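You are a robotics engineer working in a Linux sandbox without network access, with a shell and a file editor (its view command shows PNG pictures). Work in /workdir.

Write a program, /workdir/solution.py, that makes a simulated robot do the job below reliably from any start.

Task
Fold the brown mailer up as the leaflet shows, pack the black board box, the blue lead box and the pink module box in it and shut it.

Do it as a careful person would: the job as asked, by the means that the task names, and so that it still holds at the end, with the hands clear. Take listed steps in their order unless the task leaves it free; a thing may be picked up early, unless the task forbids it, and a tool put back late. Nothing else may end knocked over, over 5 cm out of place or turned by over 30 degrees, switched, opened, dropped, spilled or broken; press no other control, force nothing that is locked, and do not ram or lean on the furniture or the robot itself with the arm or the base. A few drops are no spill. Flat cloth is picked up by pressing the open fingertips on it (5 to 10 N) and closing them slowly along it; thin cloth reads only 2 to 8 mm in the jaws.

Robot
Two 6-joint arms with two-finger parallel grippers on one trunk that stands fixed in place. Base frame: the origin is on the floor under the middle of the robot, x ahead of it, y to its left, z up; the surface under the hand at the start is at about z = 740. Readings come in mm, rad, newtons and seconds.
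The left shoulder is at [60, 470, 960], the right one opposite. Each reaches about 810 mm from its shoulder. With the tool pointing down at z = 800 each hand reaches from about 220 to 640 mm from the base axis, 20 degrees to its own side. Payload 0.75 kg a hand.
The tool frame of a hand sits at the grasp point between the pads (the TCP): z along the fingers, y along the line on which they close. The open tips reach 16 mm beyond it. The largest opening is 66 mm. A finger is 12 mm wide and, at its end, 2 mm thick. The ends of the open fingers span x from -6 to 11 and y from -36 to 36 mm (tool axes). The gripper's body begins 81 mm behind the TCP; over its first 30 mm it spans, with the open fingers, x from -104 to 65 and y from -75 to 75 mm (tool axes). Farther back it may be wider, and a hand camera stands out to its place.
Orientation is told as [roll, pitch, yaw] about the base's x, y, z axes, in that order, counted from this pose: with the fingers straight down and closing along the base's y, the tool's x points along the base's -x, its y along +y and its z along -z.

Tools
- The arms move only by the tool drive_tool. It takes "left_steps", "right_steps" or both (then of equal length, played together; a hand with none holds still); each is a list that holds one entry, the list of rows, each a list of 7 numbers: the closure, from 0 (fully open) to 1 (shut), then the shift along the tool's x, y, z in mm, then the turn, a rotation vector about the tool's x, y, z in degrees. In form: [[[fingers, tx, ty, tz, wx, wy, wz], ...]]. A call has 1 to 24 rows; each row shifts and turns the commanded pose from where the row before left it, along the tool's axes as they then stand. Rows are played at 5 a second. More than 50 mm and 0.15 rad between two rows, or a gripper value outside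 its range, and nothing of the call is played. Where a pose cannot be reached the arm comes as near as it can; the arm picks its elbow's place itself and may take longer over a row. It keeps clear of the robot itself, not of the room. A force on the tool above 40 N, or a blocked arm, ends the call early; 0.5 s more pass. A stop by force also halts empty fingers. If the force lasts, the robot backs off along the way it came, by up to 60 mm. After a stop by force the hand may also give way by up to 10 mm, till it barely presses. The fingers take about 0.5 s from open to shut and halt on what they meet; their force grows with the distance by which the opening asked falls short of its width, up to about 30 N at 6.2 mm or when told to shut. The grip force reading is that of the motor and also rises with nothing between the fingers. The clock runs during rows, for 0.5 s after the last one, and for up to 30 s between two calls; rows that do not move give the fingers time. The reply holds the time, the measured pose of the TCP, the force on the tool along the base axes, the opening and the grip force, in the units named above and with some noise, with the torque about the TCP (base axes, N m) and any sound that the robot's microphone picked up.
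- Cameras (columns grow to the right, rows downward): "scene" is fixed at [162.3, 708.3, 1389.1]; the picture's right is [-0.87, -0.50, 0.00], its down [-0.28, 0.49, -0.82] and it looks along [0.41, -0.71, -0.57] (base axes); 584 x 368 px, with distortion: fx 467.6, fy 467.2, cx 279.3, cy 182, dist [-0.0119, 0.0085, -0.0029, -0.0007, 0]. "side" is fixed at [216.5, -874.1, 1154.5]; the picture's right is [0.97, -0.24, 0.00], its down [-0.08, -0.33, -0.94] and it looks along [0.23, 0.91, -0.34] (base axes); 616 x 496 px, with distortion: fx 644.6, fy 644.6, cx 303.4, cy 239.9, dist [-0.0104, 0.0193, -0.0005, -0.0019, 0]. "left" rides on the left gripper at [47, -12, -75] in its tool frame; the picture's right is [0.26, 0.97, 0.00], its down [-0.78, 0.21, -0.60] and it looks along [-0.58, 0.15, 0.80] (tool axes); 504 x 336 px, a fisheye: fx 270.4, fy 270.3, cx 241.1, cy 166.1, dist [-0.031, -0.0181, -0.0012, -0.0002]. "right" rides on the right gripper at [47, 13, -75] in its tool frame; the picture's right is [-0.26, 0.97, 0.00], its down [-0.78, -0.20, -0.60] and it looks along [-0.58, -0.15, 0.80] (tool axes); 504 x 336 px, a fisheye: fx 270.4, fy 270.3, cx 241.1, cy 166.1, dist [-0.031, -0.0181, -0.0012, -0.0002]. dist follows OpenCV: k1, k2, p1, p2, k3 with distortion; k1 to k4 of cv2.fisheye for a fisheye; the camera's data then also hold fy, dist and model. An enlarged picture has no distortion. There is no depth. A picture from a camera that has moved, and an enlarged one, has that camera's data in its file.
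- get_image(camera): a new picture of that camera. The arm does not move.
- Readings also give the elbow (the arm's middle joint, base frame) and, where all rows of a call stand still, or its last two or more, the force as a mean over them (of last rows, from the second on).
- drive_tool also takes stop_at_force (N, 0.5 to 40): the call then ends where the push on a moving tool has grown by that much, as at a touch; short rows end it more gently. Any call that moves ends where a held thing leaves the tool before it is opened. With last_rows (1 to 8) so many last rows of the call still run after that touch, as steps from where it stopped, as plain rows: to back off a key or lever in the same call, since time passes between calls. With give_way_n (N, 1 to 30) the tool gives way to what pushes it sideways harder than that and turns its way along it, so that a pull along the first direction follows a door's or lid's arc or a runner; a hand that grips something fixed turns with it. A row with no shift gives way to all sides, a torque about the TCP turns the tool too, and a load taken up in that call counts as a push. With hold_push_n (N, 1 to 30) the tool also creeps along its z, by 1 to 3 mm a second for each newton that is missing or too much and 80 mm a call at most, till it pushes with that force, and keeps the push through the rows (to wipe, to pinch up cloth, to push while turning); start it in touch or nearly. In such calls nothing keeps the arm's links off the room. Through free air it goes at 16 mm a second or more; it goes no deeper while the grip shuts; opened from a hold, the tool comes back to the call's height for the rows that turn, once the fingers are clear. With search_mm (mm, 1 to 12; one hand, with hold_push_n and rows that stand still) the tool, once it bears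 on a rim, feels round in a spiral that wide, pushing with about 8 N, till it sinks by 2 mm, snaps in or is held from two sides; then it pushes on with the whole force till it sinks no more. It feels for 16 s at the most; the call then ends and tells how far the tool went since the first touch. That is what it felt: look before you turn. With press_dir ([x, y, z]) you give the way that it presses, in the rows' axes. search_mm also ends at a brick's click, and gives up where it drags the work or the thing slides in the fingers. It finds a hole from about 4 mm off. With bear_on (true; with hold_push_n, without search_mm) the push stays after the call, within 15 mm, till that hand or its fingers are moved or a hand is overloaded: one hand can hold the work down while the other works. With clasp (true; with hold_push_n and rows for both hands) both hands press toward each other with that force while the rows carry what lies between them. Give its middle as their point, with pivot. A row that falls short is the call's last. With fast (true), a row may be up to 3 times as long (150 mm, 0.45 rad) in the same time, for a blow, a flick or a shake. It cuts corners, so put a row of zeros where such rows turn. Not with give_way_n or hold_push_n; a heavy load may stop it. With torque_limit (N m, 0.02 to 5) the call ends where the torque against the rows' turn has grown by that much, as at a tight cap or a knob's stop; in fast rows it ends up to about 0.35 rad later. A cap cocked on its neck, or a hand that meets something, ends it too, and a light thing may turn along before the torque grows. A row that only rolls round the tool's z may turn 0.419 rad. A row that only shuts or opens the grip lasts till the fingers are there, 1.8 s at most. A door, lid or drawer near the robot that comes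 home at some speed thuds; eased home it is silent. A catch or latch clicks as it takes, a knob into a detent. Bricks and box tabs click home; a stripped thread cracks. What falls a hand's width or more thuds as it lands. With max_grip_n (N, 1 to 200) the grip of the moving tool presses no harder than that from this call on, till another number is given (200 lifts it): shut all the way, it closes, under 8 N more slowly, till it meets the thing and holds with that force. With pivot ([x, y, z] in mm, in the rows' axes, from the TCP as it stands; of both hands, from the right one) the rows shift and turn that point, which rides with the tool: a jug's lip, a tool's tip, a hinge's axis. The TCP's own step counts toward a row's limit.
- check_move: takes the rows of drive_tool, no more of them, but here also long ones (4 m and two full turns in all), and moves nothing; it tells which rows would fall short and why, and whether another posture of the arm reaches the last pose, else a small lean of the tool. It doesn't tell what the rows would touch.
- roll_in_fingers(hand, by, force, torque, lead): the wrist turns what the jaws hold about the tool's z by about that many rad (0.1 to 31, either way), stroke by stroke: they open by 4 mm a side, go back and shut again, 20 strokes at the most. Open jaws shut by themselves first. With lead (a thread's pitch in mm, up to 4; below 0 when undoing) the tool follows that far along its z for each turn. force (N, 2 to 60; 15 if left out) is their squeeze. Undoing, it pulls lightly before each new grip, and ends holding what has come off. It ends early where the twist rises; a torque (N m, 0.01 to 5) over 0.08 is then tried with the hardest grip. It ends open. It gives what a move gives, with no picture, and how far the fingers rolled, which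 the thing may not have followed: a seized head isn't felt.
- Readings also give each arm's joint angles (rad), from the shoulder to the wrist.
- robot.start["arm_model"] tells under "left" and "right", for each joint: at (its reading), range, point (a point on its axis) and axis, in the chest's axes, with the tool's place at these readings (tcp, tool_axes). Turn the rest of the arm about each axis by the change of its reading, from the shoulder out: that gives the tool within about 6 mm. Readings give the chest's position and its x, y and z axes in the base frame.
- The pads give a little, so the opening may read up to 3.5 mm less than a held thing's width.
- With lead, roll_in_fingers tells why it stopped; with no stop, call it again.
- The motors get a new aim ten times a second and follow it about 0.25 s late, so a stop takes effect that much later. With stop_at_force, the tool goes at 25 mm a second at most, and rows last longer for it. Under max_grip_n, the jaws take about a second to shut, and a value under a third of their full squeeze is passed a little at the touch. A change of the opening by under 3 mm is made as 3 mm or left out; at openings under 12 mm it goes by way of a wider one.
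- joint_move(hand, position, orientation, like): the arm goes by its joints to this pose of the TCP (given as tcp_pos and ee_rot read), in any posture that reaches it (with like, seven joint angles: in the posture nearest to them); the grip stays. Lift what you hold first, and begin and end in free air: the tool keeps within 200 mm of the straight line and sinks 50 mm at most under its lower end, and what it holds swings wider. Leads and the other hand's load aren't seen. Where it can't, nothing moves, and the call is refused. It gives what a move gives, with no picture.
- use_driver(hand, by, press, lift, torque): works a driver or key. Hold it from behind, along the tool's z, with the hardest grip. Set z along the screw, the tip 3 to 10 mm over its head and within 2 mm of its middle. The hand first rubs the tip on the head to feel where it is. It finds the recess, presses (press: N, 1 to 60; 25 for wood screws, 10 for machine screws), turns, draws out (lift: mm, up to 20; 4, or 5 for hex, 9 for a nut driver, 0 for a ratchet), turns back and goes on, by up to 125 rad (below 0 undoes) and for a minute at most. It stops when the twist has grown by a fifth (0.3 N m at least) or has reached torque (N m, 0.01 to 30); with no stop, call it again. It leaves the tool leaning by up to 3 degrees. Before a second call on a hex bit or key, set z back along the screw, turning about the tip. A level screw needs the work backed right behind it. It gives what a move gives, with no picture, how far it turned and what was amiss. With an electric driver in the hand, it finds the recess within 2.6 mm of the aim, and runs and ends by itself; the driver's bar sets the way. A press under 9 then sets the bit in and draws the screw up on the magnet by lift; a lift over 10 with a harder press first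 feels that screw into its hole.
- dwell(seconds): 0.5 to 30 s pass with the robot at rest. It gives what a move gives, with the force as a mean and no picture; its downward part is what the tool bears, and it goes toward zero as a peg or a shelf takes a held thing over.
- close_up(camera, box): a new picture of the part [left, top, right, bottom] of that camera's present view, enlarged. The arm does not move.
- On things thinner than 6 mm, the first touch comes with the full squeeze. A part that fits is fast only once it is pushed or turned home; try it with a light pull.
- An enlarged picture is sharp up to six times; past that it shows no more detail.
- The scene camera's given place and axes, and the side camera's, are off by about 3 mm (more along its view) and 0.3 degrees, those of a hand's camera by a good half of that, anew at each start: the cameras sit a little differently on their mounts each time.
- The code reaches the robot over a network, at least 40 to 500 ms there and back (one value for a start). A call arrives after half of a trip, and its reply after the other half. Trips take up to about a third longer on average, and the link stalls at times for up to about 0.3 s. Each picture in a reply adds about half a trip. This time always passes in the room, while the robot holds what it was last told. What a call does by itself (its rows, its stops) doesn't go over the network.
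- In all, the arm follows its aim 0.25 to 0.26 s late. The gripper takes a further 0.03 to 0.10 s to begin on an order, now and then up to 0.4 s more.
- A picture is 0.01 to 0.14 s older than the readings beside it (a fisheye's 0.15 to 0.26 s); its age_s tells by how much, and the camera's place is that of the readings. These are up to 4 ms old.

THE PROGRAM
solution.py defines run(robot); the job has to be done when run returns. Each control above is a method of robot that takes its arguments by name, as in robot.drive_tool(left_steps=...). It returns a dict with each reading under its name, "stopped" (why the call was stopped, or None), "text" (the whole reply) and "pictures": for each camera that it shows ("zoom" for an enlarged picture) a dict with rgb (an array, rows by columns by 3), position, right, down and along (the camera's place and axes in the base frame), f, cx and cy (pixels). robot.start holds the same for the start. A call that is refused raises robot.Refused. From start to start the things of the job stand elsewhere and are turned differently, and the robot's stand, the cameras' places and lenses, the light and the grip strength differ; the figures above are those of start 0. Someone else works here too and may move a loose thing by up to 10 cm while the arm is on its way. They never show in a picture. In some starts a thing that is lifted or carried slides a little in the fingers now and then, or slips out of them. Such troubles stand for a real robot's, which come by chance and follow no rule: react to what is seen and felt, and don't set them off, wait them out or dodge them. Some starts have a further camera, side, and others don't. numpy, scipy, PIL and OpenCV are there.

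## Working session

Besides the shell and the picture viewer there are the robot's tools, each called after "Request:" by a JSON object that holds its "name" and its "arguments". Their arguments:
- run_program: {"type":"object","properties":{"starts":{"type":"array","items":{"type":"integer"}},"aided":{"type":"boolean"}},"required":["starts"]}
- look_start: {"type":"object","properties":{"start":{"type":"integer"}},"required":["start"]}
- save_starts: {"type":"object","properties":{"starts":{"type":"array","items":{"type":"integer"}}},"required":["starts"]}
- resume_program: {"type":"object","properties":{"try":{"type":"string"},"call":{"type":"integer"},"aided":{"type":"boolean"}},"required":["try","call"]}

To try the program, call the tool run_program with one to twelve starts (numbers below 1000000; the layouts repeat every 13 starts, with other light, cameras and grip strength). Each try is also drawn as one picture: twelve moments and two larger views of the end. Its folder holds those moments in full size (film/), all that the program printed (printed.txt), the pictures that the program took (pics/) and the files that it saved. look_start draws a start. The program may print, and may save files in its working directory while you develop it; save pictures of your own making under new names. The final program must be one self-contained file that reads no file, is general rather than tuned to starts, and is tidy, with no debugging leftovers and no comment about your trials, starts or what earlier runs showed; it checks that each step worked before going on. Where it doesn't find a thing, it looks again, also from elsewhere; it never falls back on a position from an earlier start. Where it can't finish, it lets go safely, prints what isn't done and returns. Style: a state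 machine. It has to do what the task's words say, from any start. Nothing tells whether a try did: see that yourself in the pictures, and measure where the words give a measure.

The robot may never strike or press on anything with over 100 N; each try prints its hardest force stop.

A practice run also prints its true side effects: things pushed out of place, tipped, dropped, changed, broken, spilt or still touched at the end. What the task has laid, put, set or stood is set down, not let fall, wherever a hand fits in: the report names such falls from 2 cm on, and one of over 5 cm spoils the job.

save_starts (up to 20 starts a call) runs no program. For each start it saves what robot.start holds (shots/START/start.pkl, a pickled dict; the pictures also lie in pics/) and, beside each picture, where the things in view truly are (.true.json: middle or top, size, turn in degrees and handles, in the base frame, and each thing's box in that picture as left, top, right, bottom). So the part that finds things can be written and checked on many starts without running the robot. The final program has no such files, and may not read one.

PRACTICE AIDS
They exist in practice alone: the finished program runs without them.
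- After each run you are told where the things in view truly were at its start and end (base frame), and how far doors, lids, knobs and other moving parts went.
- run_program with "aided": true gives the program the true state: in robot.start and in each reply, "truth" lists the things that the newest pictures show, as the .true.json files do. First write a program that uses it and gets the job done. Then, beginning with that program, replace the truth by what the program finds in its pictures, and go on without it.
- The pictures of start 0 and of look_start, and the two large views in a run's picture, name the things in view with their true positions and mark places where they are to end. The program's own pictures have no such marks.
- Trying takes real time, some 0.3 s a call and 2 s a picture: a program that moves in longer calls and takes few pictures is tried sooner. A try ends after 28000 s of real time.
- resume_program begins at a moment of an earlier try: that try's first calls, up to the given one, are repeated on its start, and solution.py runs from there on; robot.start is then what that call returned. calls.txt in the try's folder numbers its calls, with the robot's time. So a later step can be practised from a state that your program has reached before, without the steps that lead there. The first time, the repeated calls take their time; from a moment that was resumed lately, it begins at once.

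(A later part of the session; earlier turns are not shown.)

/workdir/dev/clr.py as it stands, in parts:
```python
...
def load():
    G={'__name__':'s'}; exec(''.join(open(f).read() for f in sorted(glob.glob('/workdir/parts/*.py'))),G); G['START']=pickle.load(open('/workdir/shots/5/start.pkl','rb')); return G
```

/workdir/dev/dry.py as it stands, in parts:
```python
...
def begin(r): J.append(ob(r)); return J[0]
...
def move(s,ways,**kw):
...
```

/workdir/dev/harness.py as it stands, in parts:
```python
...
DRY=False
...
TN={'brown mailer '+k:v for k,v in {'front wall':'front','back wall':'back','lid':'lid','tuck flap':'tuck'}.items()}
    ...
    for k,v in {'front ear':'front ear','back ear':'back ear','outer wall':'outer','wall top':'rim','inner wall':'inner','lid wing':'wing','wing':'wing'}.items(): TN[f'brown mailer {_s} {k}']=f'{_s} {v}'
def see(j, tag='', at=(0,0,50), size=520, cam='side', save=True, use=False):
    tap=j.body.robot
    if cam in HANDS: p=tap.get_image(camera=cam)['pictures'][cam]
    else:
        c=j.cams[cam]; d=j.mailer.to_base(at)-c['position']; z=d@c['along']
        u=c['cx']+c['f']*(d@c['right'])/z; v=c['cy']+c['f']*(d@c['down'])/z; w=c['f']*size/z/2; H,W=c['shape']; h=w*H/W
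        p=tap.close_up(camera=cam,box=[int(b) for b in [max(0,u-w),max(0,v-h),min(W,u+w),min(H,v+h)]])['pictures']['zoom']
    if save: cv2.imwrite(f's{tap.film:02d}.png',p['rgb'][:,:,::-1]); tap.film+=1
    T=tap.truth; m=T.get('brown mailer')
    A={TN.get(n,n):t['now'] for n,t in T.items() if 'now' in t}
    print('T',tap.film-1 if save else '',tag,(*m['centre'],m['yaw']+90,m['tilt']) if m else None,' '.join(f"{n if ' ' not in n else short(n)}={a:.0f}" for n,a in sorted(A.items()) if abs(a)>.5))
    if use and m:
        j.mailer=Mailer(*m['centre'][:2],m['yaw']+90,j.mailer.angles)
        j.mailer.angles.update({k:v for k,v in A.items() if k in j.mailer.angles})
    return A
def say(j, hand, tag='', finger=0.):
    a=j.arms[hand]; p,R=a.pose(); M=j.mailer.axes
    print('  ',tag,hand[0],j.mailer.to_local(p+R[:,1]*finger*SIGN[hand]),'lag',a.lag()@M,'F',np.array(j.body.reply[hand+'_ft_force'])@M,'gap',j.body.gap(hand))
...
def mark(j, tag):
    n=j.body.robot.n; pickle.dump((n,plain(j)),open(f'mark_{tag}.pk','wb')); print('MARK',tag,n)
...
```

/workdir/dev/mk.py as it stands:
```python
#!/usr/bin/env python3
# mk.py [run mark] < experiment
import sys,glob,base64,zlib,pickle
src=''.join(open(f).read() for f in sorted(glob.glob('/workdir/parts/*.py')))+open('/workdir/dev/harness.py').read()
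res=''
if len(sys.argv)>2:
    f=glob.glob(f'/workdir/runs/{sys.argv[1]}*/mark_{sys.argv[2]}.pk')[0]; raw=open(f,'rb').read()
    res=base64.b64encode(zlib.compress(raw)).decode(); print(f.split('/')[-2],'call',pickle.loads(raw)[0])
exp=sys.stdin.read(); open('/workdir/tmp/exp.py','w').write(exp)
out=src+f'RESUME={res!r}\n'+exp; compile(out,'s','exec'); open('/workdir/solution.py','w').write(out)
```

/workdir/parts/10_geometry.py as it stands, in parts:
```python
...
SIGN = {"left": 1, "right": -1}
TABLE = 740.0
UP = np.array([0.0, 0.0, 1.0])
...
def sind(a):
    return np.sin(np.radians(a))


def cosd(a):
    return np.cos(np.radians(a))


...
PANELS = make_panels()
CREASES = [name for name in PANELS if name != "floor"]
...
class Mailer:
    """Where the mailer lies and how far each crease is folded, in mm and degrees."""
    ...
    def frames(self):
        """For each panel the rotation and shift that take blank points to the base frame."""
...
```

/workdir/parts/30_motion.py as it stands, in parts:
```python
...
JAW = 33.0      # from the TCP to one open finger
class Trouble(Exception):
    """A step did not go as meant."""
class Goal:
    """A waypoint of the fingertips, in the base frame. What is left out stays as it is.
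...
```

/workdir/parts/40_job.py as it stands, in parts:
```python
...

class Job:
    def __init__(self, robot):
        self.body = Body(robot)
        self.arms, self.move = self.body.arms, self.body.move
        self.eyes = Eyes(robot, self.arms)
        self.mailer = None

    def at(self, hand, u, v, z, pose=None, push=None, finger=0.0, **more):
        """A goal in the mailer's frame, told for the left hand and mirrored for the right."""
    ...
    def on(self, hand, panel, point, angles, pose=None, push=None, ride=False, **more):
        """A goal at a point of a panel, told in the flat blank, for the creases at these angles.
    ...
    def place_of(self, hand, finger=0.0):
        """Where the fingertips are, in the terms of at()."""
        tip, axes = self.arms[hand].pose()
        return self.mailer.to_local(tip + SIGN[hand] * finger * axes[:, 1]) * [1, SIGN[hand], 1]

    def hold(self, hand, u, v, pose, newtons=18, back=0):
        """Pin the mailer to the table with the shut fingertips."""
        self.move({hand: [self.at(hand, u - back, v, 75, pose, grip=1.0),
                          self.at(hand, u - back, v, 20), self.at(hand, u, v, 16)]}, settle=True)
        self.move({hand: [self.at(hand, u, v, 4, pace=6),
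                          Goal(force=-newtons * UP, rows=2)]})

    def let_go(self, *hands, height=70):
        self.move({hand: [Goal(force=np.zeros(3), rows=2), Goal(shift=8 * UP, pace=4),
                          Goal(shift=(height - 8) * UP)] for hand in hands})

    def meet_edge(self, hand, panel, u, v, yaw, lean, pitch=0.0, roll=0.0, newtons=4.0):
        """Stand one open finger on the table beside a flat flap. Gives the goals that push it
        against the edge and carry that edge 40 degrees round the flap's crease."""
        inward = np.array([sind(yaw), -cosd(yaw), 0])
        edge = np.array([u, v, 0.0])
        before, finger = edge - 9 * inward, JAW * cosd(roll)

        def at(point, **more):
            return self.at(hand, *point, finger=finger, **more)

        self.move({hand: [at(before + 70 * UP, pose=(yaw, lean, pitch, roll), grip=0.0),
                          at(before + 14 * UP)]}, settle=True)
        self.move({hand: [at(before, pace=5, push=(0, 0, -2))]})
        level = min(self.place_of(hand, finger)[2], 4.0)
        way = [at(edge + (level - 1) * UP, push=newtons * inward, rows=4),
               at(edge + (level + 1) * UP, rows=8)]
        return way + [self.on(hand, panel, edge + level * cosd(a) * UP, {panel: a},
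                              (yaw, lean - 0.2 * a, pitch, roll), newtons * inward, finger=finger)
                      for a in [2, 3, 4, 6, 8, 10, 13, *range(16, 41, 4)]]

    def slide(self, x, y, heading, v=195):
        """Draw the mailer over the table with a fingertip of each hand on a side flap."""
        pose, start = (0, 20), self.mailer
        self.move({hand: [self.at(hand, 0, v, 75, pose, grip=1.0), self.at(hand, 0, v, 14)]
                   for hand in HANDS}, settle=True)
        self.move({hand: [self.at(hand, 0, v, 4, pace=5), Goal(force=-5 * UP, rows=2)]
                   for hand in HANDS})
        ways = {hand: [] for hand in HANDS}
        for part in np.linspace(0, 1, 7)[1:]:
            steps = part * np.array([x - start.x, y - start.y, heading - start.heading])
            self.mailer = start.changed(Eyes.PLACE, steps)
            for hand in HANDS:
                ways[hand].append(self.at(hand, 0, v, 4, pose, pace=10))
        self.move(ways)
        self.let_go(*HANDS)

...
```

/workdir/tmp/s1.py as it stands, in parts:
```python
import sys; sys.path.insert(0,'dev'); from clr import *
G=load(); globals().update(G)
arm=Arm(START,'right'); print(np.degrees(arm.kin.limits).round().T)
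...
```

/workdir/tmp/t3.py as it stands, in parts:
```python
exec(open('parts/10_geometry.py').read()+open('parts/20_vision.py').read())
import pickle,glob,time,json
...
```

Request:
{"name": "resume_program", "arguments": {"try": "023_start5", "call": 101, "aided": true}}

```text
start 5: the program ran to its end; ended at 295 s after 107 calls; force stops 0; side effects: sample mailer is still touched; sample mailer back is still touched; picture: runs/024_start5/film.png
truly, at the start (base frame, mm): brown mailer middle [322.0, 14.0, 741.0], turned -84.0 degrees; black board box middle [491.0, -435.0, 749.0], turned 21.0 degrees; brown mailer inside top [326.0, 15.0, 743.0], turned -84.0 degrees; blue lead box middle [567.0, 263.0, 750.0], turned -77.0 degrees; pink module box middle [413.0, -306.0, 757.0], turned 126.0 degrees; brown mailer back wall middle [407.0, 23.0, 741.0], turned to -0.0 degrees (shut 90.0, open 0.0); brown mailer left outer wall middle [308.0, 146.0, 741.0], turned to -0.0 degrees (shut 90.0, open 0.0); brown mailer left back ear middle [393.0, 147.0, 741.0], turned to 0.0 degrees (shut 90.0, open 0.0); brown mailer right inner wall middle [342.0, -181.0, 741.0], turned to 0.0 degrees (shut 90.0, open 0.0); brown mailer right wall top middle [339.0, -150.0, 741.0], turned to 0.0 degrees (shut 90.0, open 0.0); brown mailer front wall middle [237.0, 6.0, 741.0], turned to 0.0 degrees (shut 90.0, open 0.0); brown mailer left wall top middle [305.0, 178.0, 741.0], turned to 0.0 degrees (shut 90.0, open 0.0); brown mailer right outer wall middle [335.0, -118.0, 741.0], turned to -0.0 degrees (shut 90.0, open 0.0); brown mailer left front ear middle [225.0, 130.0, 741.0], turned to -0.0 degrees (shut 90.0, open 0.0); brown mailer lid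 middle [490.0, 32.0, 741.0], turned to -0.0 degrees (shut 90.0, open 0.0); brown mailer right back ear middle [418.0, -101.0, 741.0], turned to 0.0 degrees (shut 90.0, open 0.0)
truly, at the end (base frame, mm): brown mailer middle [397.0, -20.0, 741.0], turned -77.0 degrees; black board box middle [491.0, -435.0, 749.0], turned 21.0 degrees; brown mailer inside top [401.0, -19.0, 743.0], turned -77.0 degrees; blue lead box middle [567.0, 263.0, 750.0], turned -77.0 degrees; pink module box middle [415.0, -381.0, 757.0], turned 106.0 degrees; brown mailer back wall middle [480.0, 0.0, 741.0], turned to 0.0 degrees (shut 90.0, open 0.0); brown mailer right inner wall middle [441.0, -211.0, 742.0], turned to 0.5 degrees (shut 90.0, open 0.0); brown mailer right wall top middle [434.0, -180.0, 742.0], turned to 0.3 degrees (shut 90.0, open 0.0); brown mailer right outer wall middle [427.0, -149.0, 742.0], turned to 0.0 degrees (shut 90.0, open 0.0); brown mailer left back ear middle [451.0, 121.0, 742.0], turned to 0.1 degrees (shut 90.0, open 0.0); brown mailer lid middle [562.0, 18.0, 742.0], turned to -0.0 degrees (shut 90.0, open 0.0); brown mailer left outer wall middle [367.0, 109.0, 742.0], turned to 0.3 degrees (shut 90.0, open 0.0); brown mailer right back ear middle [507.0, -121.0, 749.0], turned to 17.5 degrees (shut 90.0, open 0.0); brown mailer right front ear middle [343.0, -160.0, 742.0], turned to -0.0 degrees (shut 90.0, open 0.0); brown mailer front wall middle [314.0, -39.0, 742.0], turned to 0.1 degrees (shut 90.0, open 0.0); brown mailer left lid wing middle [537.0, 129.0, 742.0], turned to 0.2 degrees (shut 90.0, open 0.0)
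truly, parts that move: brown mailer back wall turns from 90 (shut) to 0 (open) degrees: -0 at the start, -0.1 to 4.3 on the way, 0 at the end; brown mailer left outer wall turns from 90 (shut) to 0 (open) degrees: -0 at the start, -0 to 0.7 on the way, 0.3 at the end; brown mailer left back ear turns from 90 (shut) to 0 (open) degrees: 0 at the start, 0 to 0.1 on the way, 0.1 at the end; brown mailer right inner wall turns from 90 (shut) to 0 (open) degrees: 0 at the start, 0 to 9.5 on the way, 0.5 at the end; brown mailer right wall top turns from 90 (shut) to 0 (open) degrees: 0 at the start, -0.2 to 9.5 on the way, 0.3 at the end; brown mailer front wall turns from 90 (shut) to 0 (open) degrees: 0 at the start, 0 to 7.1 on the way, 0.1 at the end; brown mailer left wall top turns from 90 (shut) to 0 (open) degrees: 0 at the start, -0.4 to 0.5 on the way, -0.1 at the end; brown mailer right outer wall turns from 90 (shut) to 0 (open) degrees: -0 at the start, -0 to 2.8 on the way, 0 at the end
T 0  (383.0, -23.0, 742.0, 5.0, 0) 
T 1  (385.0, -23.0, 742.0, 6.0, 0) front=3
front l12 F4 Fz0 lv0.5 in3.8 z0.7: 3>2(s-0.6 r1.4 F-7) 7>3(s0.4 r2.3 F-6) [385. -23.   6.]
front l12 F4 Fz2 lv1.0 in3.0 z1.2: 3>2(s-0.7 r1.6 F-6) 7>4(s0.4 r1.8 F-6) [387. -22.   7.]
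front l6 F6 Fz2 lv0.3 in2.8 z0.5: 3>2(s0.0 r2.1 F-7) 7>4(s0.6 r2.5 F-6) [394. -22.  11.]
T 2  (395.0, -22.0, 741.0, 11.0, 0) front=1 LO=1
T 3  (397.0, -22.0, 746.0, 13.0, 4) back=4 front=7 LO=1 RO=1
front l12 F5 Fz2 lv1.4 in3.4 z1.5: 3>2(s-0.2 r2.5 F-8) 7>4(s0.6 r1.8 F-6) 12>6(s4.1 r1.7 F-6) 17>7(s8.7 r1.7 F-7) 23>7(s11.4 r1.5 F-7) [397. -22.  13.]
back ear l20 F4 Fz2 lv2.3 in0.1 z2.3: 3>2(s-1.1 r0.0 F-10) 7>6(s-1.2 r-0.2 F-9) 12>13(s-0.8 r0.2 F-10) 17>18(s-1.3 r-0.1 F-9) 23>25(s-0.8 r-0.5 F-9) 30>37(s-0.2 r-0.5 F-8) 40>43(s-2.5 r-1.3 F-8) [397. -20.  13.]
outer l15 F4 Fz2 lv2.0 in-1.0 z1.6: 2>2(s-0.6 r-0.1 F-12) 5>3(s3.2 r-0.3 F-10) 9>0(s18.6 r2.5 F-10) [397. -20.  13.]
```

```bash
cd /workdir && python3 - <<'E'
s=open('parts/40_job.py').read()
a=s.index('    def meet_edge'); b=s.index('    def slide')
s=s[:a]+'''    def brace(self, hand, push, rows=4):
        """The goal for the holding hand that answers this push of the working hand."""
        force = self.mailer.axes @ (np.array(push, float) * [1, SIGN[hand], 1])
        return {OTHER[hand]: [Goal(force=-HOLD * UP - force, rows=rows)]}

    def meet_edge(self, hand, panel, u, v, yaw, lean, roll=0.0):
        """Push one open finger along the table against a flat flap's edge. Gives the height at
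        which the fingertip reads there."""
        inward = np.array([sind(yaw), -cosd(yaw), 0])
        edge, finger = np.array([u, v, 0.0]), JAW * cosd(roll)
        before = edge - 8 * inward

        def at(point, **more):
            return self.at(hand, *point, finger=finger, **more)

        self.move({hand: [at(before + 70 * UP, pose=(yaw, lean, 0, roll), grip=0.0),
                          at(before + 14 * UP)]}, settle=True)
        self.move({hand: [at(before, pace=5, push=-2 * UP)]})
        level = min(self.place_of(hand, finger)[2], 5.0)
        self.move({hand: [at(edge + (level - 1) * UP, push=EDGE_PUSH * inward - 1.5 * UP, rows=5),
                          at(edge + (level + 1) * UP, push=EDGE_PUSH * inward, rows=8)],
                   **self.brace(hand, 0.6 * EDGE_PUSH * inward)})
        return level

'''+s[b:]
s=s.replace('''class Job:''','''HOLD = 20.0         # N asked of a hand that pins the mailer
EDGE_PUSH = 4.0     # N asked of a finger that lifts a flap by its edge
LIFT_STEPS = [2, 3, 4, 6, 8, 10, 13, 16, 19, 22, 25, 28, 32, 36]


class Job:''').replace("pose, newtons=18, back=0","pose, back=0").replace("force=-newtons * UP","force=-HOLD * UP")
open('parts/40_job.py','w').write(s)
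s=open('parts/10_geometry.py').read()
s=s.replace('''TABLE = 740''','''OTHER = {"left": "right", "right": "left"}
TABLE = 740''')
open('parts/10_geometry.py','w').write(s)
E
cat > tmp/e.py <<'E'
def run(robot):
    j=begin(robot); L,R='left','right'; A=lambda:j.mailer.angles
    see(j,use=True,save=False); j.slide(340,-20,0); see(j,'slid',use=True,save=False)
    j.hold(L,172,10,(0,32,8))
    lv=j.meet_edge(R,'wing',178,141,0,20)
    j.move({R:[j.on(R,'wing',(178,141,lv*cosd(a)),{'wing':a},(0,20-.2*a),(0,-4,0),finger=JAW) for a in LIFT_STEPS+list(range(40,81,4))]})
    A()['right wing']=37
    j.move({R:[j.on(R,'wing',(178,141,0),{'wing':a},push=(0,0,0),finger=JAW) for a in range(72,30,-8)]+[j.at(R,170,175,70,(0,20))]})
    j.let_go(L); j.hold(L,0,185,(0,28,0)); T=see(j,'wing',use=True,save=False)
    if T.get('right wing',0)<25: return
    def g(b,w,p=(182,116,1.5),**k): return j.on(R,'wing',p,{'back':b,'lid':0,'wing':w},(0,90,0,180),ride=True,**k)
    j.move({R:[j.at(R,150,180,110,(0,35,0,90),grip=.68),g(0,40,(182,152,1.5))]},settle=True); mark(j,'f')
    j.move({R:[g(0,40,pace=8),Goal(grip=1.,rows=4)]})
    W=lambda b:np.interp(b,[0,100,160],[40,0,-35])
    for a0,a1 in((5,90),(95,135),(140,170)):
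        j.move({R:[g(b,W(b)) for b in range(a0,a1+1,5)]}); say(j,R,a1); see(j,at=(0,0,70),cam='scene'); see(j,save=False)
    j.move({R:[g(b,np.interp(b,[85,170],[-5,-35])) for b in range(165,84,-5)]+[Goal(grip=.3,rows=3),g(85,-5,(182,180,1.5))]})
    A().update({'back':87,'right wing':-8})
    see(j,'rel',at=(0,0,70),use=True); see(j,save=False,cam='scene')
    j.move({R:[j.at(R,60,240,170,(0,50,0,90)),j.at(R,-40,220,150,(0,10,0,0))]}); j.let_go(L); mark(j,'g')
    j.slide(378,-20,12); see(j,use=True,save=False)
    j.move({L:[j.at(L,-50,170,130,(0,20,5,180))]}); j.hold(L,24,45,(0,26,5,180),back=34)
    lv=j.meet_edge(R,'front',-114.5,50,90,12)
    def f(a,**k): return j.on(R,'front',(-56.5-np.interp(a,[50,90],[58,46]),50,np.interp(a,[0,50,70],[lv,lv*.6,-1])),{'front':a},(np.interp(a,[50,120],[90,75]),np.interp(a,[0,40,90,165],[12,4,15,36])),(np.interp(a,[40,70],[4,0]),0,np.interp(a,[40,160],[0,4])),finger=JAW,**k)
    j.move({R:[f(a) for a in LIFT_STEPS]}); say(j,R,36,JAW); see(j,at=(-40,0,40),size=400)
    for a0,a1 in((40,90),(95,175)):
        j.move({R:[f(a) for a in range(a0,a1+1,5)]}); say(j,R,a1,JAW); see(j,at=(-40,0,40),size=400)
    A()['front']=88; j.move({R:[f(a) for a in range(165,74,-10)]+[j.at(R,-85,60,85,(75,10),push=(0,0,0),finger=JAW)],**j.brace(R,(0,0,0))})
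    see(j,'rel',at=(-40,0,40),size=400,use=True); mark(j,'h')
E
python3 dev/mk.py 013 a < tmp/e.py && python3 dev/dry.py | grep -v "r-RW"
```

```text
013_start5 call 31
run:6 hands 12
run:8 hands 18
run:22>hold:695 lBODY-lid[7-8/9 0] lBODY-LW[7-8/9 0]
run:22>hold:697 lBODY-lid[0-4/5 1] lBODY-LW[0-4/5 1]
run:23>meet_edge:723 lBODY-lid[0-12/13 1] lBODY-LW[0-12/13 1]
run:25 lBODY-lid[0-13/14 1] lBODY-LW[0-13/14 1]
run:27 hands 26 lBODY-lid[0-10/11 1] lBODY-LW[0-10/11 1] r-front[0-10/11 7]
DRY FAIL Trouble('the place [376. -72. 756.] is out of reach') [('run', 27), ('plan', 504), ('leg', 527)]
```

```bash
cd /workdir && sed -i 's/j.hold(L,172,10,(0,32,8))/j.hold(L,172,35,(0,35,6))/; s/np.interp(a,\[50,120\],\[90,75\])/np.interp(a,[50,160],[90,52])/' tmp/e.py && python3 dev/mk.py 013 a < tmp/e.py && python3 dev/dry.py | grep -v "r-RW" | sed 's/lBODY-[a-zA-Z]*\[[^]]*\]//g'
```

```text
013_start5 call 31
run:22>hold:695  
run:22>hold:697  
run:23>meet_edge:723  
run:25  
run:27 hands 31   r-front[0-10/11 10]
run:27 hands 32 q5 4  
run:28 hands 31 q5 5   r-front[0-9/12 10]
dry ok
```

```bash
cd /workdir && sed -i 's/np.interp(a,\[50,160\],\[90,52\]),np.interp(a,\[0,40,90,165\],\[12,4,15,36\]))/np.interp(a,[50,160],[90,76]),np.interp(a,[0,40,90],[12,4,14]))/; s/np.interp(a,\[40,160\],\[0,4\])),finger=JAW,/np.interp(a,[40,160],[0,4])),finger=JAW*(1-np.interp(a,[110,150],[0,.4])),grip=np.interp(a,[110,150],[0,.4]),/' tmp/e.py && python3 - <<'E'
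s=open('/workdir/parts/30_motion.py').read()
print(s[s.index('    def leg'):s.index('    def leg')+420])
E
python3 dev/mk.py 013 a < tmp/e.py && python3 dev/dry.py | grep -v "r-RW" | sed 's/lBODY-[a-zA-Z]*\[[^]]*\]//g'
```

```text
    def leg(self, goal, q, grip, force):
        """The rows to one goal; the wrist spins the long way round if its stop is in the way."""
        tip, axes = self.pose(q)
        start = tip + goal.finger * axes[:, 1]
        way = (start if goal.point is None else goal.point) + goal.shift - start
        change = np.eye(3) if goal.axes is None else axes.T @ goal.axes
        tilt = unit(np.cross(UP, change[:, 2])) 
013_start5 call 31
run:22>hold:695  
run:22>hold:697  
run:23>meet_edge:723  
run:25  
run:27 hands 22   r-front[0-10/11 7]
run:27 hands 11   rBODY-lid[12-16/17 0]
run:28 hands 11   rBODY-lid[0-1/12 1] r-front[0-9/12 7]
dry ok
```

Request:
{"name": "resume_program", "arguments": {"try": "013_start5", "call": 31, "aided": true}}

```text
start 5: the program ran to its end; ended at 170 s after 72 calls; force stops 0; side effects: sample mailer is still touched; picture: runs/025_start5/film.png
truly, at the start (base frame, mm): brown mailer middle [322.0, 14.0, 741.0], turned -84.0 degrees; black board box middle [491.0, -435.0, 749.0], turned 21.0 degrees; brown mailer inside top [326.0, 15.0, 743.0], turned -84.0 degrees; blue lead box middle [567.0, 263.0, 750.0], turned -77.0 degrees; pink module box middle [413.0, -306.0, 757.0], turned 126.0 degrees; brown mailer back wall middle [407.0, 23.0, 741.0], turned to -0.0 degrees (shut 90.0, open 0.0); brown mailer left outer wall middle [308.0, 146.0, 741.0], turned to -0.0 degrees (shut 90.0, open 0.0); brown mailer left back ear middle [393.0, 147.0, 741.0], turned to 0.0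 degrees (shut 90.0, open 0.0); brown mailer right inner wall middle [342.0, -181.0, 741.0], turned to 0.0 degrees (shut 90.0, open 0.0); brown mailer right wall top middle [339.0, -150.0, 741.0], turned to 0.0 degrees (shut 90.0, open 0.0); brown mailer front wall middle [237.0, 6.0, 741.0], turned to 0.0 degrees (shut 90.0, open 0.0); brown mailer left wall top middle [305.0, 178.0, 741.0], turned to 0.0 degrees (shut 90.0, open 0.0); brown mailer right outer wall middle [335.0, -118.0, 741.0], turned to -0.0 degrees (shut 90.0, open 0.0); brown mailer left front ear middle [225.0, 130.0, 741.0], turned to -0.0 degrees (shut 90.0, open 0.0); brown mailer lid middle [490.0, 32.0, 741.0], turned to -0.0 degrees (shut 90.0, open 0.0); brown mailer right back ear middle [418.0, -101.0, 741.0], turned to 0.0 degrees (shut 90.0, open 0.0)
truly, at the end (base frame, mm): brown mailer middle [374.0, -15.0, 741.0], turned -78.0 degrees; black board box middle [491.0, -435.0, 749.0], turned 21.0 degrees; brown mailer inside top [378.0, -14.0, 743.0], turned -78.0 degrees; blue lead box middle [567.0, 263.0, 750.0], turned -77.0 degrees; pink module box middle [414.0, -382.0, 757.0], turned 104.0 degrees; brown mailer back wall middle [440.0, 0.0, 769.0], turned to 68.4 degrees (shut 90.0, open 0.0); brown mailer left outer wall middle [346.0, 115.0, 742.0], turned to 0.7 degrees (shut 90.0, open 0.0); brown mailer left back ear middle [413.0, 122.0, 767.0], turned to -1.1 degrees (shut 90.0, open 0.0); brown mailer left wall top middle [339.0, 146.0, 742.0], turned to -0.0 degrees (shut 90.0, open 0.0); brown mailer front wall middle [291.0, -33.0, 742.0], turned to 0.2 degrees (shut 90.0, open 0.0); brown mailer lid middle [456.0, 4.0, 850.0], turned to 15.3 degrees (shut 90.0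, open 0.0); brown mailer left lid wing middle [432.0, 114.0, 851.0], turned to 0.2 degrees (shut 90.0, open 0.0); brown mailer left front ear middle [265.0, 89.0, 742.0], turned to 1.1 degrees (shut 90.0, open 0.0); brown mailer right front ear middle [319.0, -155.0, 742.0], turned to 0.0 degrees (shut 90.0, open 0.0); brown mailer right outer wall middle [403.0, -144.0, 742.0], turned to 0.2 degrees (shut 90.0, open 0.0); brown mailer left inner wall middle [332.0, 177.0, 743.0], turned to 0.0 degrees (shut 90.0, open 0.0)
truly, parts that move: brown mailer back wall turns from 90 (shut) to 0 (open) degrees: -0 at the start, -0.1 to 71.1 on the way, 68.4 at the end; brown mailer left outer wall turns from 90 (shut) to 0 (open) degrees: -0 at the start, -1.6 to 0.7 on the way, 0.7 at the end; brown mailer left back ear turns from 90 (shut) to 0 (open) degrees: 0 at the start, -11.3 to 0.1 on the way, -1.1 at the end; brown mailer right inner wall turns from 90 (shut) to 0 (open) degrees: 0 at the start, 0 to 0.2 on the way, 0.1 at the end; brown mailer right wall top turns from 90 (shut) to 0 (open) degrees: 0 at the start, -0.2 to 0.2 on the way, -0.1 at the end; brown mailer front wall turns from 90 (shut) to 0 (open) degrees: 0 at the start, 0 to 0.4 on the way, 0.2 at the end; brown mailer left wall top turns from 90 (shut) to 0 (open) degrees: 0 at the start, -0.7 to 1.2 on the way, -0 at the end; brown mailer right outer wall turns from 90 (shut) to 0 (open) degrees: -0 at the start, -0 to 0.2 on the way, 0.2 at the end
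T   (326.0, -17.0, 742.0, 1.0, 0) 
T  slid (338.0, -20.0, 742.0, 0.0, 0) 
T  wing (339.0, -20.0, 742.0, 0.0, 0) RW=30
MARK f 65
   90 r [  58.9 -116.1  128. ] lag [ 4.1 -0.1  1. ] F [ 2.2  1.8 -0.1] gap 1.9
T 0  (332.0, -20.0, 746.0, -2.0, 1) LI=2 LO=-2 LR=1 lid=9 RW=3
T   (332.0, -20.0, 746.0, -2.0, 1) LI=2 LO=-2 LR=1 lid=9 RW=3
   135 r [ -23.4 -114.7   99. ] lag [ 2.8 -0.2  2.7] F [ 3.   0.1 -1.7] gap 1.9
T 1  (332.0, -20.0, 742.0, -2.0, 0) LFE=1 LI=1 LR=-1 RW=-21
T   (332.0, -20.0, 742.0, -2.0, 0) LFE=1 LI=1 LR=-1 RW=-21
   170 r [ -59.6 -111.    43.1] lag [5.  0.6 5.9] F [ 0.5 -5.4  8.4] gap 4.3
T 2  (332.0, -20.0, 741.0, -2.0, 0) LBE=-10 LI=1 LR=-1 RBE=-10 RW=-32
T   (332.0, -20.0, 741.0, -2.0, 0) LBE=-11 LI=1 LR=-1 RBE=-11 RW=-32
T 3 rel (332.0, -20.0, 742.0, -2.0, 0) LBE=-1 LFE=1 LI=1 LR=-1 RBE=-1 RW=-5
T   (332.0, -20.0, 742.0, -2.0, 0) LBE=-1 LFE=1 LI=1 LR=-1 RBE=-1 RW=-5
MARK g 80
T   (372.0, -18.0, 741.0, 11.0, 0) LBE=-1 LFE=1 RBE=-1 RW=-4
   36 r [-87.5 -60.5  34.3] lag [ 16.2 -10.6   0.2] F [-2.7 -3.   1.6] gap 65.5
T 4  (375.0, -15.0, 741.0, 12.0, 0) back=69 LBE=-1 LFE=1 LO=1 lid=15
   90 r [-48.4 -53.4  50.4] lag [10.4 -3.3  3.7] F [-1.5 -0.   1.7] gap 65.5
T 5  (374.0, -15.0, 741.0, 12.0, 0) back=69 LBE=-1 LFE=1 LO=1 lid=15 RBE=-1
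   175 r [-23.7 -57.6   1.5] lag [-0.2 -4.6 -3.6] F [-3.4 -2.8  3.2] gap 39.6
T 6  (374.0, -15.0, 741.0, 12.0, 0) back=69 LBE=-1 LO=1 lid=15 RBE=-1
T 7 rel (374.0, -15.0, 741.0, 12.0, 0) back=68 LBE=-1 LFE=1 LO=1 lid=15
MARK h 103
```

```bash
cd /workdir && python3 dev/mont.py 3 520 "runs/025_start5/s0[1-4].png" && cat dev/mont.py | head -14
```

```text
import sys,cv2,numpy as np,glob,os
# usage: mont.py cols width files...
cols=int(sys.argv[1]); W=int(sys.argv[2]); fs=[]
for a in sys.argv[3:]: fs+=sorted(glob.glob(a))
ims=[]
for f in fs:
    i=cv2.imread(f); i=cv2.resize(i,(W,int(i.shape[0]*W/i.shape[1])),interpolation=cv2.INTER_AREA if W<i.shape[1] else cv2.INTER_CUBIC)
    cv2.putText(i,os.path.basename(f)[:-4],(4,14),0,0.5,(0,255,255),1); ims.append(i)
rows=[]
for a in range(0,len(ims),cols):
    r=ims[a:a+cols]; H=max(i.shape[0] for i in r)
    r=[np.pad(i,((0,H-i.shape[0]),(0,0),(0,0))) for i in r]+[np.zeros((H,W,3),np.uint8)]*(cols-len(r))
    rows.append(np.hstack(r))
cv2.imwrite('/workdir/tmp/m.png',np.vstack(rows))
```

View /workdir/tmp/m.png

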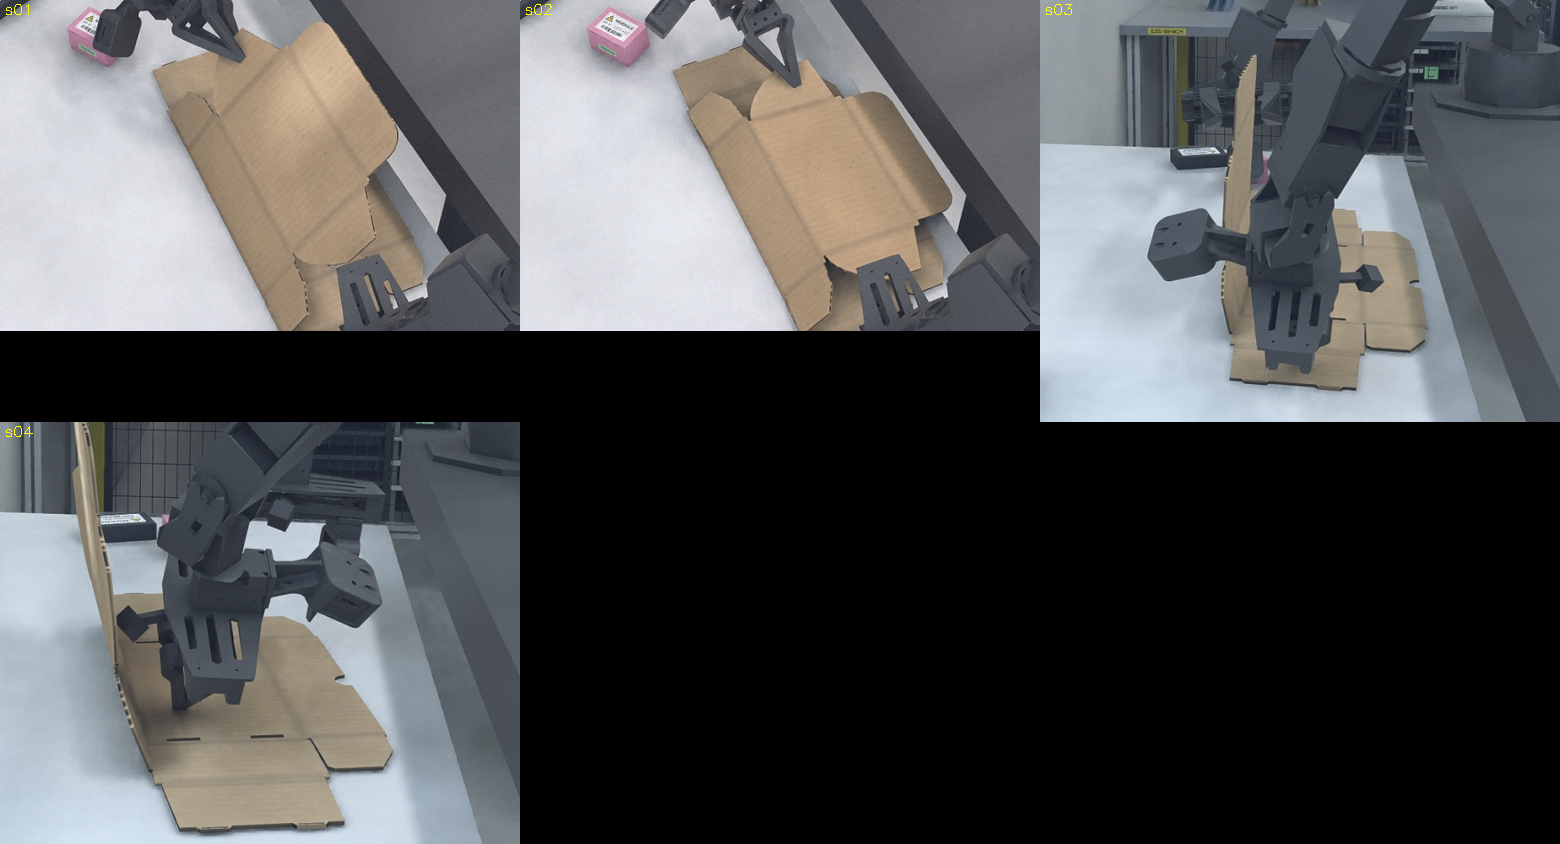

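```bash
cd /workdir && python3 - <<'E'
s=open('parts/40_job.py').read()
a=s.index('    def meet_edge'); b=s.index('    def slide')
s=s[:a]+'''    def catch_edge(self, hand, panel, u, v, inward, pose):
        """Push one open finger along the table against a flat flap's edge and lift that edge
        a little. Gives the height at which the fingertip reads on the edge."""
        edge, inward = np.array([u, v, 0.0]), np.array([*inward, 0.0])
        before, push = edge - 9 * inward, EDGE_PUSH * inward

        def at(point, **more):
            return self.at(hand, *point, finger=JAW, **more)

        self.move({hand: [at(before + 70 * UP, pose=pose, grip=0.0)]})
        for attempt in range(5):
            self.move({hand: [at(before + 13 * UP)]}, settle=True)
            self.move({hand: [at(before - 3 * UP, pace=5, push=-2 * UP), Goal(rows=2)]})
            level = self.place_of(hand, JAW)[2]
            self.move({hand: [at(edge + (level - 0.5) * UP, push=push - 1.5 * UP, rows=5),
                              Goal(rows=3)], **self.brace(hand, 0.6 * push)})
            p0 = self.place_of(hand, JAW)
            self.move({hand: [at(edge + (level + 1) * UP, push=push, rows=8),
                              at(edge + (level + 7) * UP, rows=6)]})
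            print(panel, level, p0 - edge, self.place_of(hand, JAW) - edge)
            if (self.place_of(hand, JAW) - edge) @ inward < 8:
                return level
            self.move({hand: [at(before + 18 * UP, push=(0, 0, 0), rows=3)],
                       **self.brace(hand, (0, 0, 0))})
        raise Trouble(f"the edge of the {panel} slips off the finger")

'''+s[b:]
s=s.replace("LIFT_STEPS = [2, 3, 4, 6, 8, 10, 13, 16, 19, 22, 25, 28, 32, 36]","LIFT_STEPS = [10, 13, 16, 19, 22, 25, 28, 32, 36]")
open('parts/40_job.py','w').write(s)
import json,numpy as np
T={}
for c in('side','scene','left','right'):
    d=json.load(open(f'shots/5/pics/000_{c}.true.json'))
    for t in (d if isinstance(d,list) else d.get('things',d)): T[t['name']]=t
m=T['brown mailer']; h=np.radians(m['yaw']+90); R=np.array([[np.cos(h),-np.sin(h)],[np.sin(h),np.cos(h)]])
print({n[13:]:tuple(((np.array(t['centre'][:2])-m['centre'][:2])@R).round(1).tolist()) for n,t in T.items() if 'now' in t})
s=open('dev/harness.py').read()
s=s.replace('''    A={TN.get(n,n):t['now'] for n,t in T.items() if 'now' in t}
    print('T',''','''    A={TN.get(n,n):t['now'] for n,t in T.items() if 'now' in t}
    if m: infer(A,T,m)
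    print('T',''').replace("if abs(a)>.5))","if abs(a)>2.5))")
s=s.replace('def see(','''CEN={'back':(85.3,0),'lid':(169.5,0),'tuck':(249,0),'front':(-85.3,0)}
for _s,_g in SIGN.items(): CEN.update({f'{_s} {k}':(u,_g*v) for k,(u,v) in {'back ear':(84.5,124.5),'front ear':(-84.5,124.5),'wing':(168,115),'outer':(0,132.3),'rim':(0,164.7),'inner':(0,196.3)}.items()})
def infer(A,T,m):
    C={TN.get(n,n):np.array(t['centre']) for n,t in T.items() if 'now' in t}
    def chain(n): return [] if n=='floor' else [n]+chain(PANELS[n][0])
    miss=sorted({k for n in C if n in CEN for k in chain(n)}-set(A))
    if not miss: return
    def res(x):
        f=Mailer(*m['centre'][:2],m['yaw']+90,{**dict.fromkeys(CREASES,0),**{k:v for k,v in A.items() if k in CEN},**dict(zip(miss,x))},m['centre'][2]-1.5).frames()
        return np.concatenate([f[n][0]@[*CEN[n],1.5]+f[n][1]-c for n,c in C.items() if n in CEN]+[x*.003])
    A.update(zip(miss,least_squares(res,np.full(len(miss),50.)).x))
def see(''')
open('dev/harness.py','w').write(s)
E
cat > tmp/e.py <<'E'
def front_ear(j,H):
    P=(80,0); k=dict(finger=-JAW,pace=6)
    j.move({H:[j.at(H,-80,150,110,P,grip=0.,finger=-JAW),j.at(H,-78,138,70,finger=-JAW),j.at(H,-77,136,22,finger=-JAW)]},settle=True)
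    j.move({H:[j.at(H,u,v,22,**k) for u,v in((-50,134),(-30,122),(-22,100),(-24,80),(-30,68))]})
    j.move({H:[j.at(H,-58,66,22,grip=.45,rows=3),j.at(H,-55,66,22,grip=1.,rows=4)]}); say(j,H,'pinch'); see(j,save=False,cam=H)
    j.move({H:[Goal(grip=.4,rows=3),j.at(H,-58,70,100)]}); j.mailer.angles[H+' front ear']=92
def back_ear(j,H):
    def g(t,r=42,off=-4,**k): return j.on(H,'back ear',(56.5+20,100+r,off),{'back ear':t},(0,np.interp(t,[0,70,95,125,170],[50,48,36,16,6]),np.interp(t,[0,60,95,125,170],[-8,0,15,22,38]),180),**k)
    j.move({H:[j.at(H,-20,200,130,(0,30,0,180),grip=1.),j.at(H,70,190,70,(0,50,-8,180)),g(0,62,-16),g(0,42,-16)]},settle=True)
    j.move({H:[g(t,push=(0,0,np.interp(t,[0,170],[.3,1.6]))) for t in range(0,181,6)]}); say(j,H,'bear'); see(j,at=(30,0,50),size=400,cam='scene')
    j.mailer.angles[H+' back ear']=92
    j.move({H:[j.at(H,25,50,25,push=(0,0,0),pace=8),j.at(H,-15,50,110,(0,6,15,180)),j.at(H,-40,170,130,(0,20,5,180))]})
def run(robot):
    j=begin(robot); L,R='left','right'; A=lambda:j.mailer.angles
    see(j,use=True,save=False); A().update(back=80,lid=15); j.slide(386,-20,0); see(j,use=True,save=False)
    j.move({L:[j.at(L,-50,170,130,(0,20,5,180))]}); j.hold(L,24,50,(0,28,5,180),back=34)
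    lv=j.catch_edge(R,'front',-114.5,55,(1,0),(80,12))
    G=lambda a:np.interp(a,[110,150],[0,.3])
    def f(a,**k): return j.on(R,'front',(-56.5-np.interp(a,[50,90],[58,46]),55,np.interp(a,[0,50,70],[lv,lv*.6,-1])),{'front':a},(np.interp(a,[50,160],[80,72]),np.interp(a,[0,40,90,160],[12,4,14,20])),(np.interp(a,[40,70],[4,0]),0,np.interp(a,[40,160],[0,4])),finger=JAW*(1-G(a)),grip=G(a),**k)
    j.move({R:[f(a) for a in LIFT_STEPS]}); say(j,R,36,JAW); T=see(j,save=False,cam=R)
    if T.get('front',0)<15 and not DRY: return
    for a0,a1 in((40,90),(95,175)):
        j.move({R:[f(a) for a in range(a0,a1+1,5)]}); say(j,R,a1,JAW*(1-G(a1))); see(j,at=(-40,0,40),size=400,cam='scene')
    A()['front']=88; j.move({R:[f(a) for a in range(165,74,-10)]+[j.at(R,-85,60,85,(75,10),push=(0,0,0),finger=JAW)],**j.brace(R,(0,0,0))})
    see(j,'rel',at=(-40,0,40),size=400,use=True); mark(j,'h')
    front_ear(j,R); back_ear(j,R); see(j,'ears',at=(0,0,40),size=400,use=True,cam='scene')
    j.move({L:[Goal(force=np.zeros(3),rows=2),Goal(shift=10*UP,pace=5),j.at(L,-5,50,30),j.at(L,-5,60,100),j.at(L,-40,170,130)]}); j.hold(R,0,60,(0,26,5,180),back=10)
    front_ear(j,L); back_ear(j,L); see(j,'ears',at=(0,0,40),size=400,use=True); mark(j,'i')
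E
python3 dev/mk.py 025 g < tmp/e.py && python3 dev/dry.py
```

```text
{'back wall': (85.5, 0.1), 'left outer wall': (-0.1, 132.7), 'left back ear': (84.5, 124.8), 'right inner wall': (-0.5, -196.0), 'right wall top': (-0.2, -164.9), 'front wall': (-85.4, 0.9), 'left wall top': (0.2, 164.9), 'right outer wall': (-0.9, -132.6), 'left front ear': (-84.3, 125.5), 'lid': (169.0, 0.3), 'right back ear': (83.5, -124.4)}
025_start5 call 80
run:16>hold:695 lBODY-lid[7-8/9 0] lBODY-LW[7-8/9 0]
run:16>hold:697 lim 8 lBODY-lid[0-4/5 3] lBODY-LW[0-4/5 3]
run:17>catch_edge:721 plate 13
run:17>catch_edge:723 plate 15 lim 8 lBODY-lid[0-7/8 4] lBODY-LW[0-7/8 3] r-front[4-7/8 7]
run:17>catch_edge:726 r-front[0-13/14 7]
front -3.0002189917944406 [ 0.   0.  -3.5] [-0.  0.  4.]
run:20 lBODY-lid[0-8/9 4] lBODY-LW[0-8/9 3]
run:23 lBODY-lid[0-10/11 4] lBODY-LW[0-10/11 3] r-front[0-10/11 10]
run:23 hands 26 lBODY-lid[0-16/17 4] lBODY-LW[0-16/17 3] rBODY-lid[14-16/17 4]
run:24 hands 27 lim 8 lBODY-lid[0-11/12 4] lBODY-LW[0-11/12 3] rBODY-lid[0-0/12 5] r-front[0-9/12 10]
run:26>front_ear:3 r-RFE[8-8/9 32]
run:26>front_ear:4 r-RFE[0-3/20 32]
run:26>front_ear:5 r-front[3-6/7 36]
DRY FAIL Trouble('the place [ 366. -220.  870.] is out of reach') [('run', 26), ('back_ear', 9), ('plan', 504), ('leg', 527)]
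```

```bash
cd /workdir && sed -i "s/^G=load(); globals().update(G)/G=load(); globals().update({k:v for k,v in G.items() if k[:2]!='__'})/" dev/opt.py && time OMP_NUM_THREADS=1 python3 tmp/s2.py
```

```text
feasible [280, 349, 420, 540, 518, 351, 323, 325, 239, 131]
0 22 table (0, 50, 0, -60) [ 78.  45. -97.] [ 72. 142.  23.]
1 25 table (0, 50, 0, -60) [  81.   44. -100.] [ 53. 142.  26.]
2 25 q5 (0, 50, 10, -60) [ 104.   35. -119.] [ 39. 136.  29.]
3 24 q5 (0, 50, 10, -80) [ 107.   34. -140.] [ 28. 126.  31.]
4 23 q5 (0, 50, 10, -80) [ 108.   33. -140.] [ 21. 113.  32.]
5 22 q5 (0, 50, 10, -80) [ 108.   32. -138.] [20. 98. 34.]
6 21 q5 (0, 50, 10, -80) [ 106.   31. -135.] [26. 83. 35.]
7 15 table (0, 60, 10, -80) [ 117.   41. -144.] [36. 70. 34.]
8 17 q5 (0, 50, 20, -60) [ 133.   24. -136.] [45. 64. 32.]
9 10 Blid (0, 50, 20, -60) [ 131.   24. -134.] [55. 59. 28.]
real	1m2.180s
user	1m58.944s
sys	0m0.155s
```

```bash
cd /workdir && python3 - <<'E'
e=open('tmp/e.py').read()
a=e.index('def back_ear'); b=e.index('def run')
e=e[:a]+'''def back_ear(j,H):
    b0=j.mailer.angles['back']
    def g(t,r=42,off=0,**k): return j.on(H,'back ear',(56.5+24,100+r,np.interp(t,[0,60,100],[-9,-7,-4])-off),{'back ear':t,'back':b0-12*max(0,-cosd(t))},(0,50,np.interp(t,[0,40,140,170],[0,10,12,22]),-70),**k)
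    j.move({H:[j.at(H,-20,200,110,(0,30,0,-30),grip=1.),g(0,95,9),g(0,42,9)]},settle=True)
    j.move({H:[g(t,push=(0,0,np.interp(t,[0,170],[.3,1.6]))) for t in range(0,175,6)]}); say(j,H,'bear'); see(j,at=(30,0,50),size=400,cam='scene' if H=='right' else 'side')
    j.mailer.angles[H+' back ear']=92
    j.move({H:[j.at(H,20,58,36,push=(0,0,0),pace=8),j.at(H,0,70,90),j.at(H,-40,170,130,(0,20,0,0))]})
'''+e[b:]
e=e.replace("(0,20,5,180)","(0,15,5,188)").replace("j.hold(L,24,50,(0,28,5,180),back=34)","j.hold(L,24,58,(0,25,5,188),back=34)").replace("j.hold(R,0,60,(0,26,5,180),back=10)","j.move({R:[j.at(R,-40,170,130,(0,15,5,188))]}); j.hold(R,0,75,(0,24,5,188),back=10)").replace("j.at(L,-5,50,30),j.at(L,-5,60,100),j.at(L,-40,170,130)]","j.at(L,-5,58,30),j.at(L,-5,60,100),j.at(L,-40,170,130),j.at(L,-40,170,130,(0,10,0,60))]")
open('tmp/e.py','w').write(e)
E
python3 dev/mk.py 025 g < tmp/e.py && python3 dev/dry.py | sed 's/lBODY-lid\[[^]]*\] lBODY-LW\[[^]]*\]/./g' | tail -n +9
```

```text
025_start5 call 80
run:24 hands 29 . rBODY-lid[14-16/17 4]
run:25 hands 30 . rBODY-lid[0-0/12 5] r-front[0-9/12 10]
run:27>front_ear:3 r-RFE[8-8/9 32]
run:27>front_ear:4 r-RFE[0-3/20 32]
run:27>front_ear:5 r-front[3-6/7 36]
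run:27>back_ear:10 .
run:27>back_ear:11 . r-RBE[0-26/30 20] rBODY-RW[27-29/30 4]
run:27>back_ear:13 jump 20 rBODY-lid[0-1/20 1] rBODY-tuck[0-2/20 0] rBODY-RW[0-2/20 0] r-RBE[0-4/20 55] r-RFE[2-4/20 66]
run:28 . lBODY-tuck[7-8/52 0]
run:28>hold:695 r-RFE[5-6/7 45] rBODY-lid[6-6/7 5] rBODY-RW[6-6/7 1] r-RBE[6-6/7 40]
run:28>hold:697 rBODY-lid[0-3/4 5] rBODY-RW[0-3/4 2] r-RFE[0-3/4 60] r-RBE[0-3/4 45]
run:29>front_ear:4 l-LFE[0-3/20 32]
run:29>front_ear:5 l-front[3-6/7 36]
run:29>back_ear:10 rBODY-lid[19-28/29 5] rBODY-RW[19-28/29 2] r-RFE[19-28/29 60] r-RBE[19-28/29 45]
run:29>back_ear:11 l-LBE[0-26/30 20] rBODY-lid[0-16/30 5] rBODY-RW[0-16/30 2] r-RFE[0-29/30 60] r-RBE[0-29/30 45] lBODY-LW[25-29/30 4]
run:29>back_ear:13 jump 23 lBODY-lid[0-1/20 1] lBODY-tuck[0-2/20 0] lBODY-LW[0-3/20 0] l-LBE[0-4/20 55] l-LFE[2-4/20 66]
dry ok
```

```bash
cd /workdir && python3 - <<'E'
e=open('tmp/e.py').read()
e=e.replace("j.move({H:[j.at(H,20,58,36,push=(0,0,0),pace=8),j.at(H,0,70,90),j.at(H,-40,170,130,(0,20,0,0))]})","j.move({H:[g(t,push=(0,0,0)) for t in range(160,69,-10)]+[j.at(H,20,190,70),j.at(H,-60,210,130,(0,20,0,0))]})")
e=e.replace("j.at(L,-40,170,130),j.at(L,-40,170,130,(0,10,0,60))]","j.at(L,-60,210,130),j.at(L,-60,210,130,(0,10,0,60))]").replace("j.at(R,-40,170,130,(0,15,5,188))","j.at(R,-60,210,130,(0,15,5,188))").replace("j.hold(R,0,75,(0,24,5,188),back=10)","j.hold(R,-2,45,(0,18,5,188),back=10)")
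open('tmp/e.py','w').write(e)
E
python3 dev/mk.py 025 g < tmp/e.py && python3 dev/dry.py | sed 's/lBODY-lid\[[^]]*\] lBODY-LW\[[^]]*\]/./g' | tail -n +14 | cut -c1-110
```

```text
025_start5 call 80
run:27>back_ear:10 .
run:27>back_ear:11 . r-RBE[0-26/30 20] rBODY-RW[27-29/30 4]
run:27>back_ear:13 .
run:28 . lBODY-tuck[7-8/54 0]
run:28>hold:695 rBODY-lid[9-9/10 3]
run:28>hold:697 rBODY-lid[0-4/5 3]
run:29>front_ear:4 hands 27 l-LFE[0-3/20 32]
run:29>front_ear:5 hands 18 l-front[3-6/7 36]
run:29>front_ear:6 hands 18
run:29>back_ear:10 rBODY-lid[19-28/29 4]
run:29>back_ear:11 l-LBE[0-26/30 20] rBODY-lid[0-16/30 4] lBODY-LW[25-29/30 4]
run:29>back_ear:13 lBODY-LW[0-1/26 6] rBODY-lid[7-9/26 4]
dry ok
```

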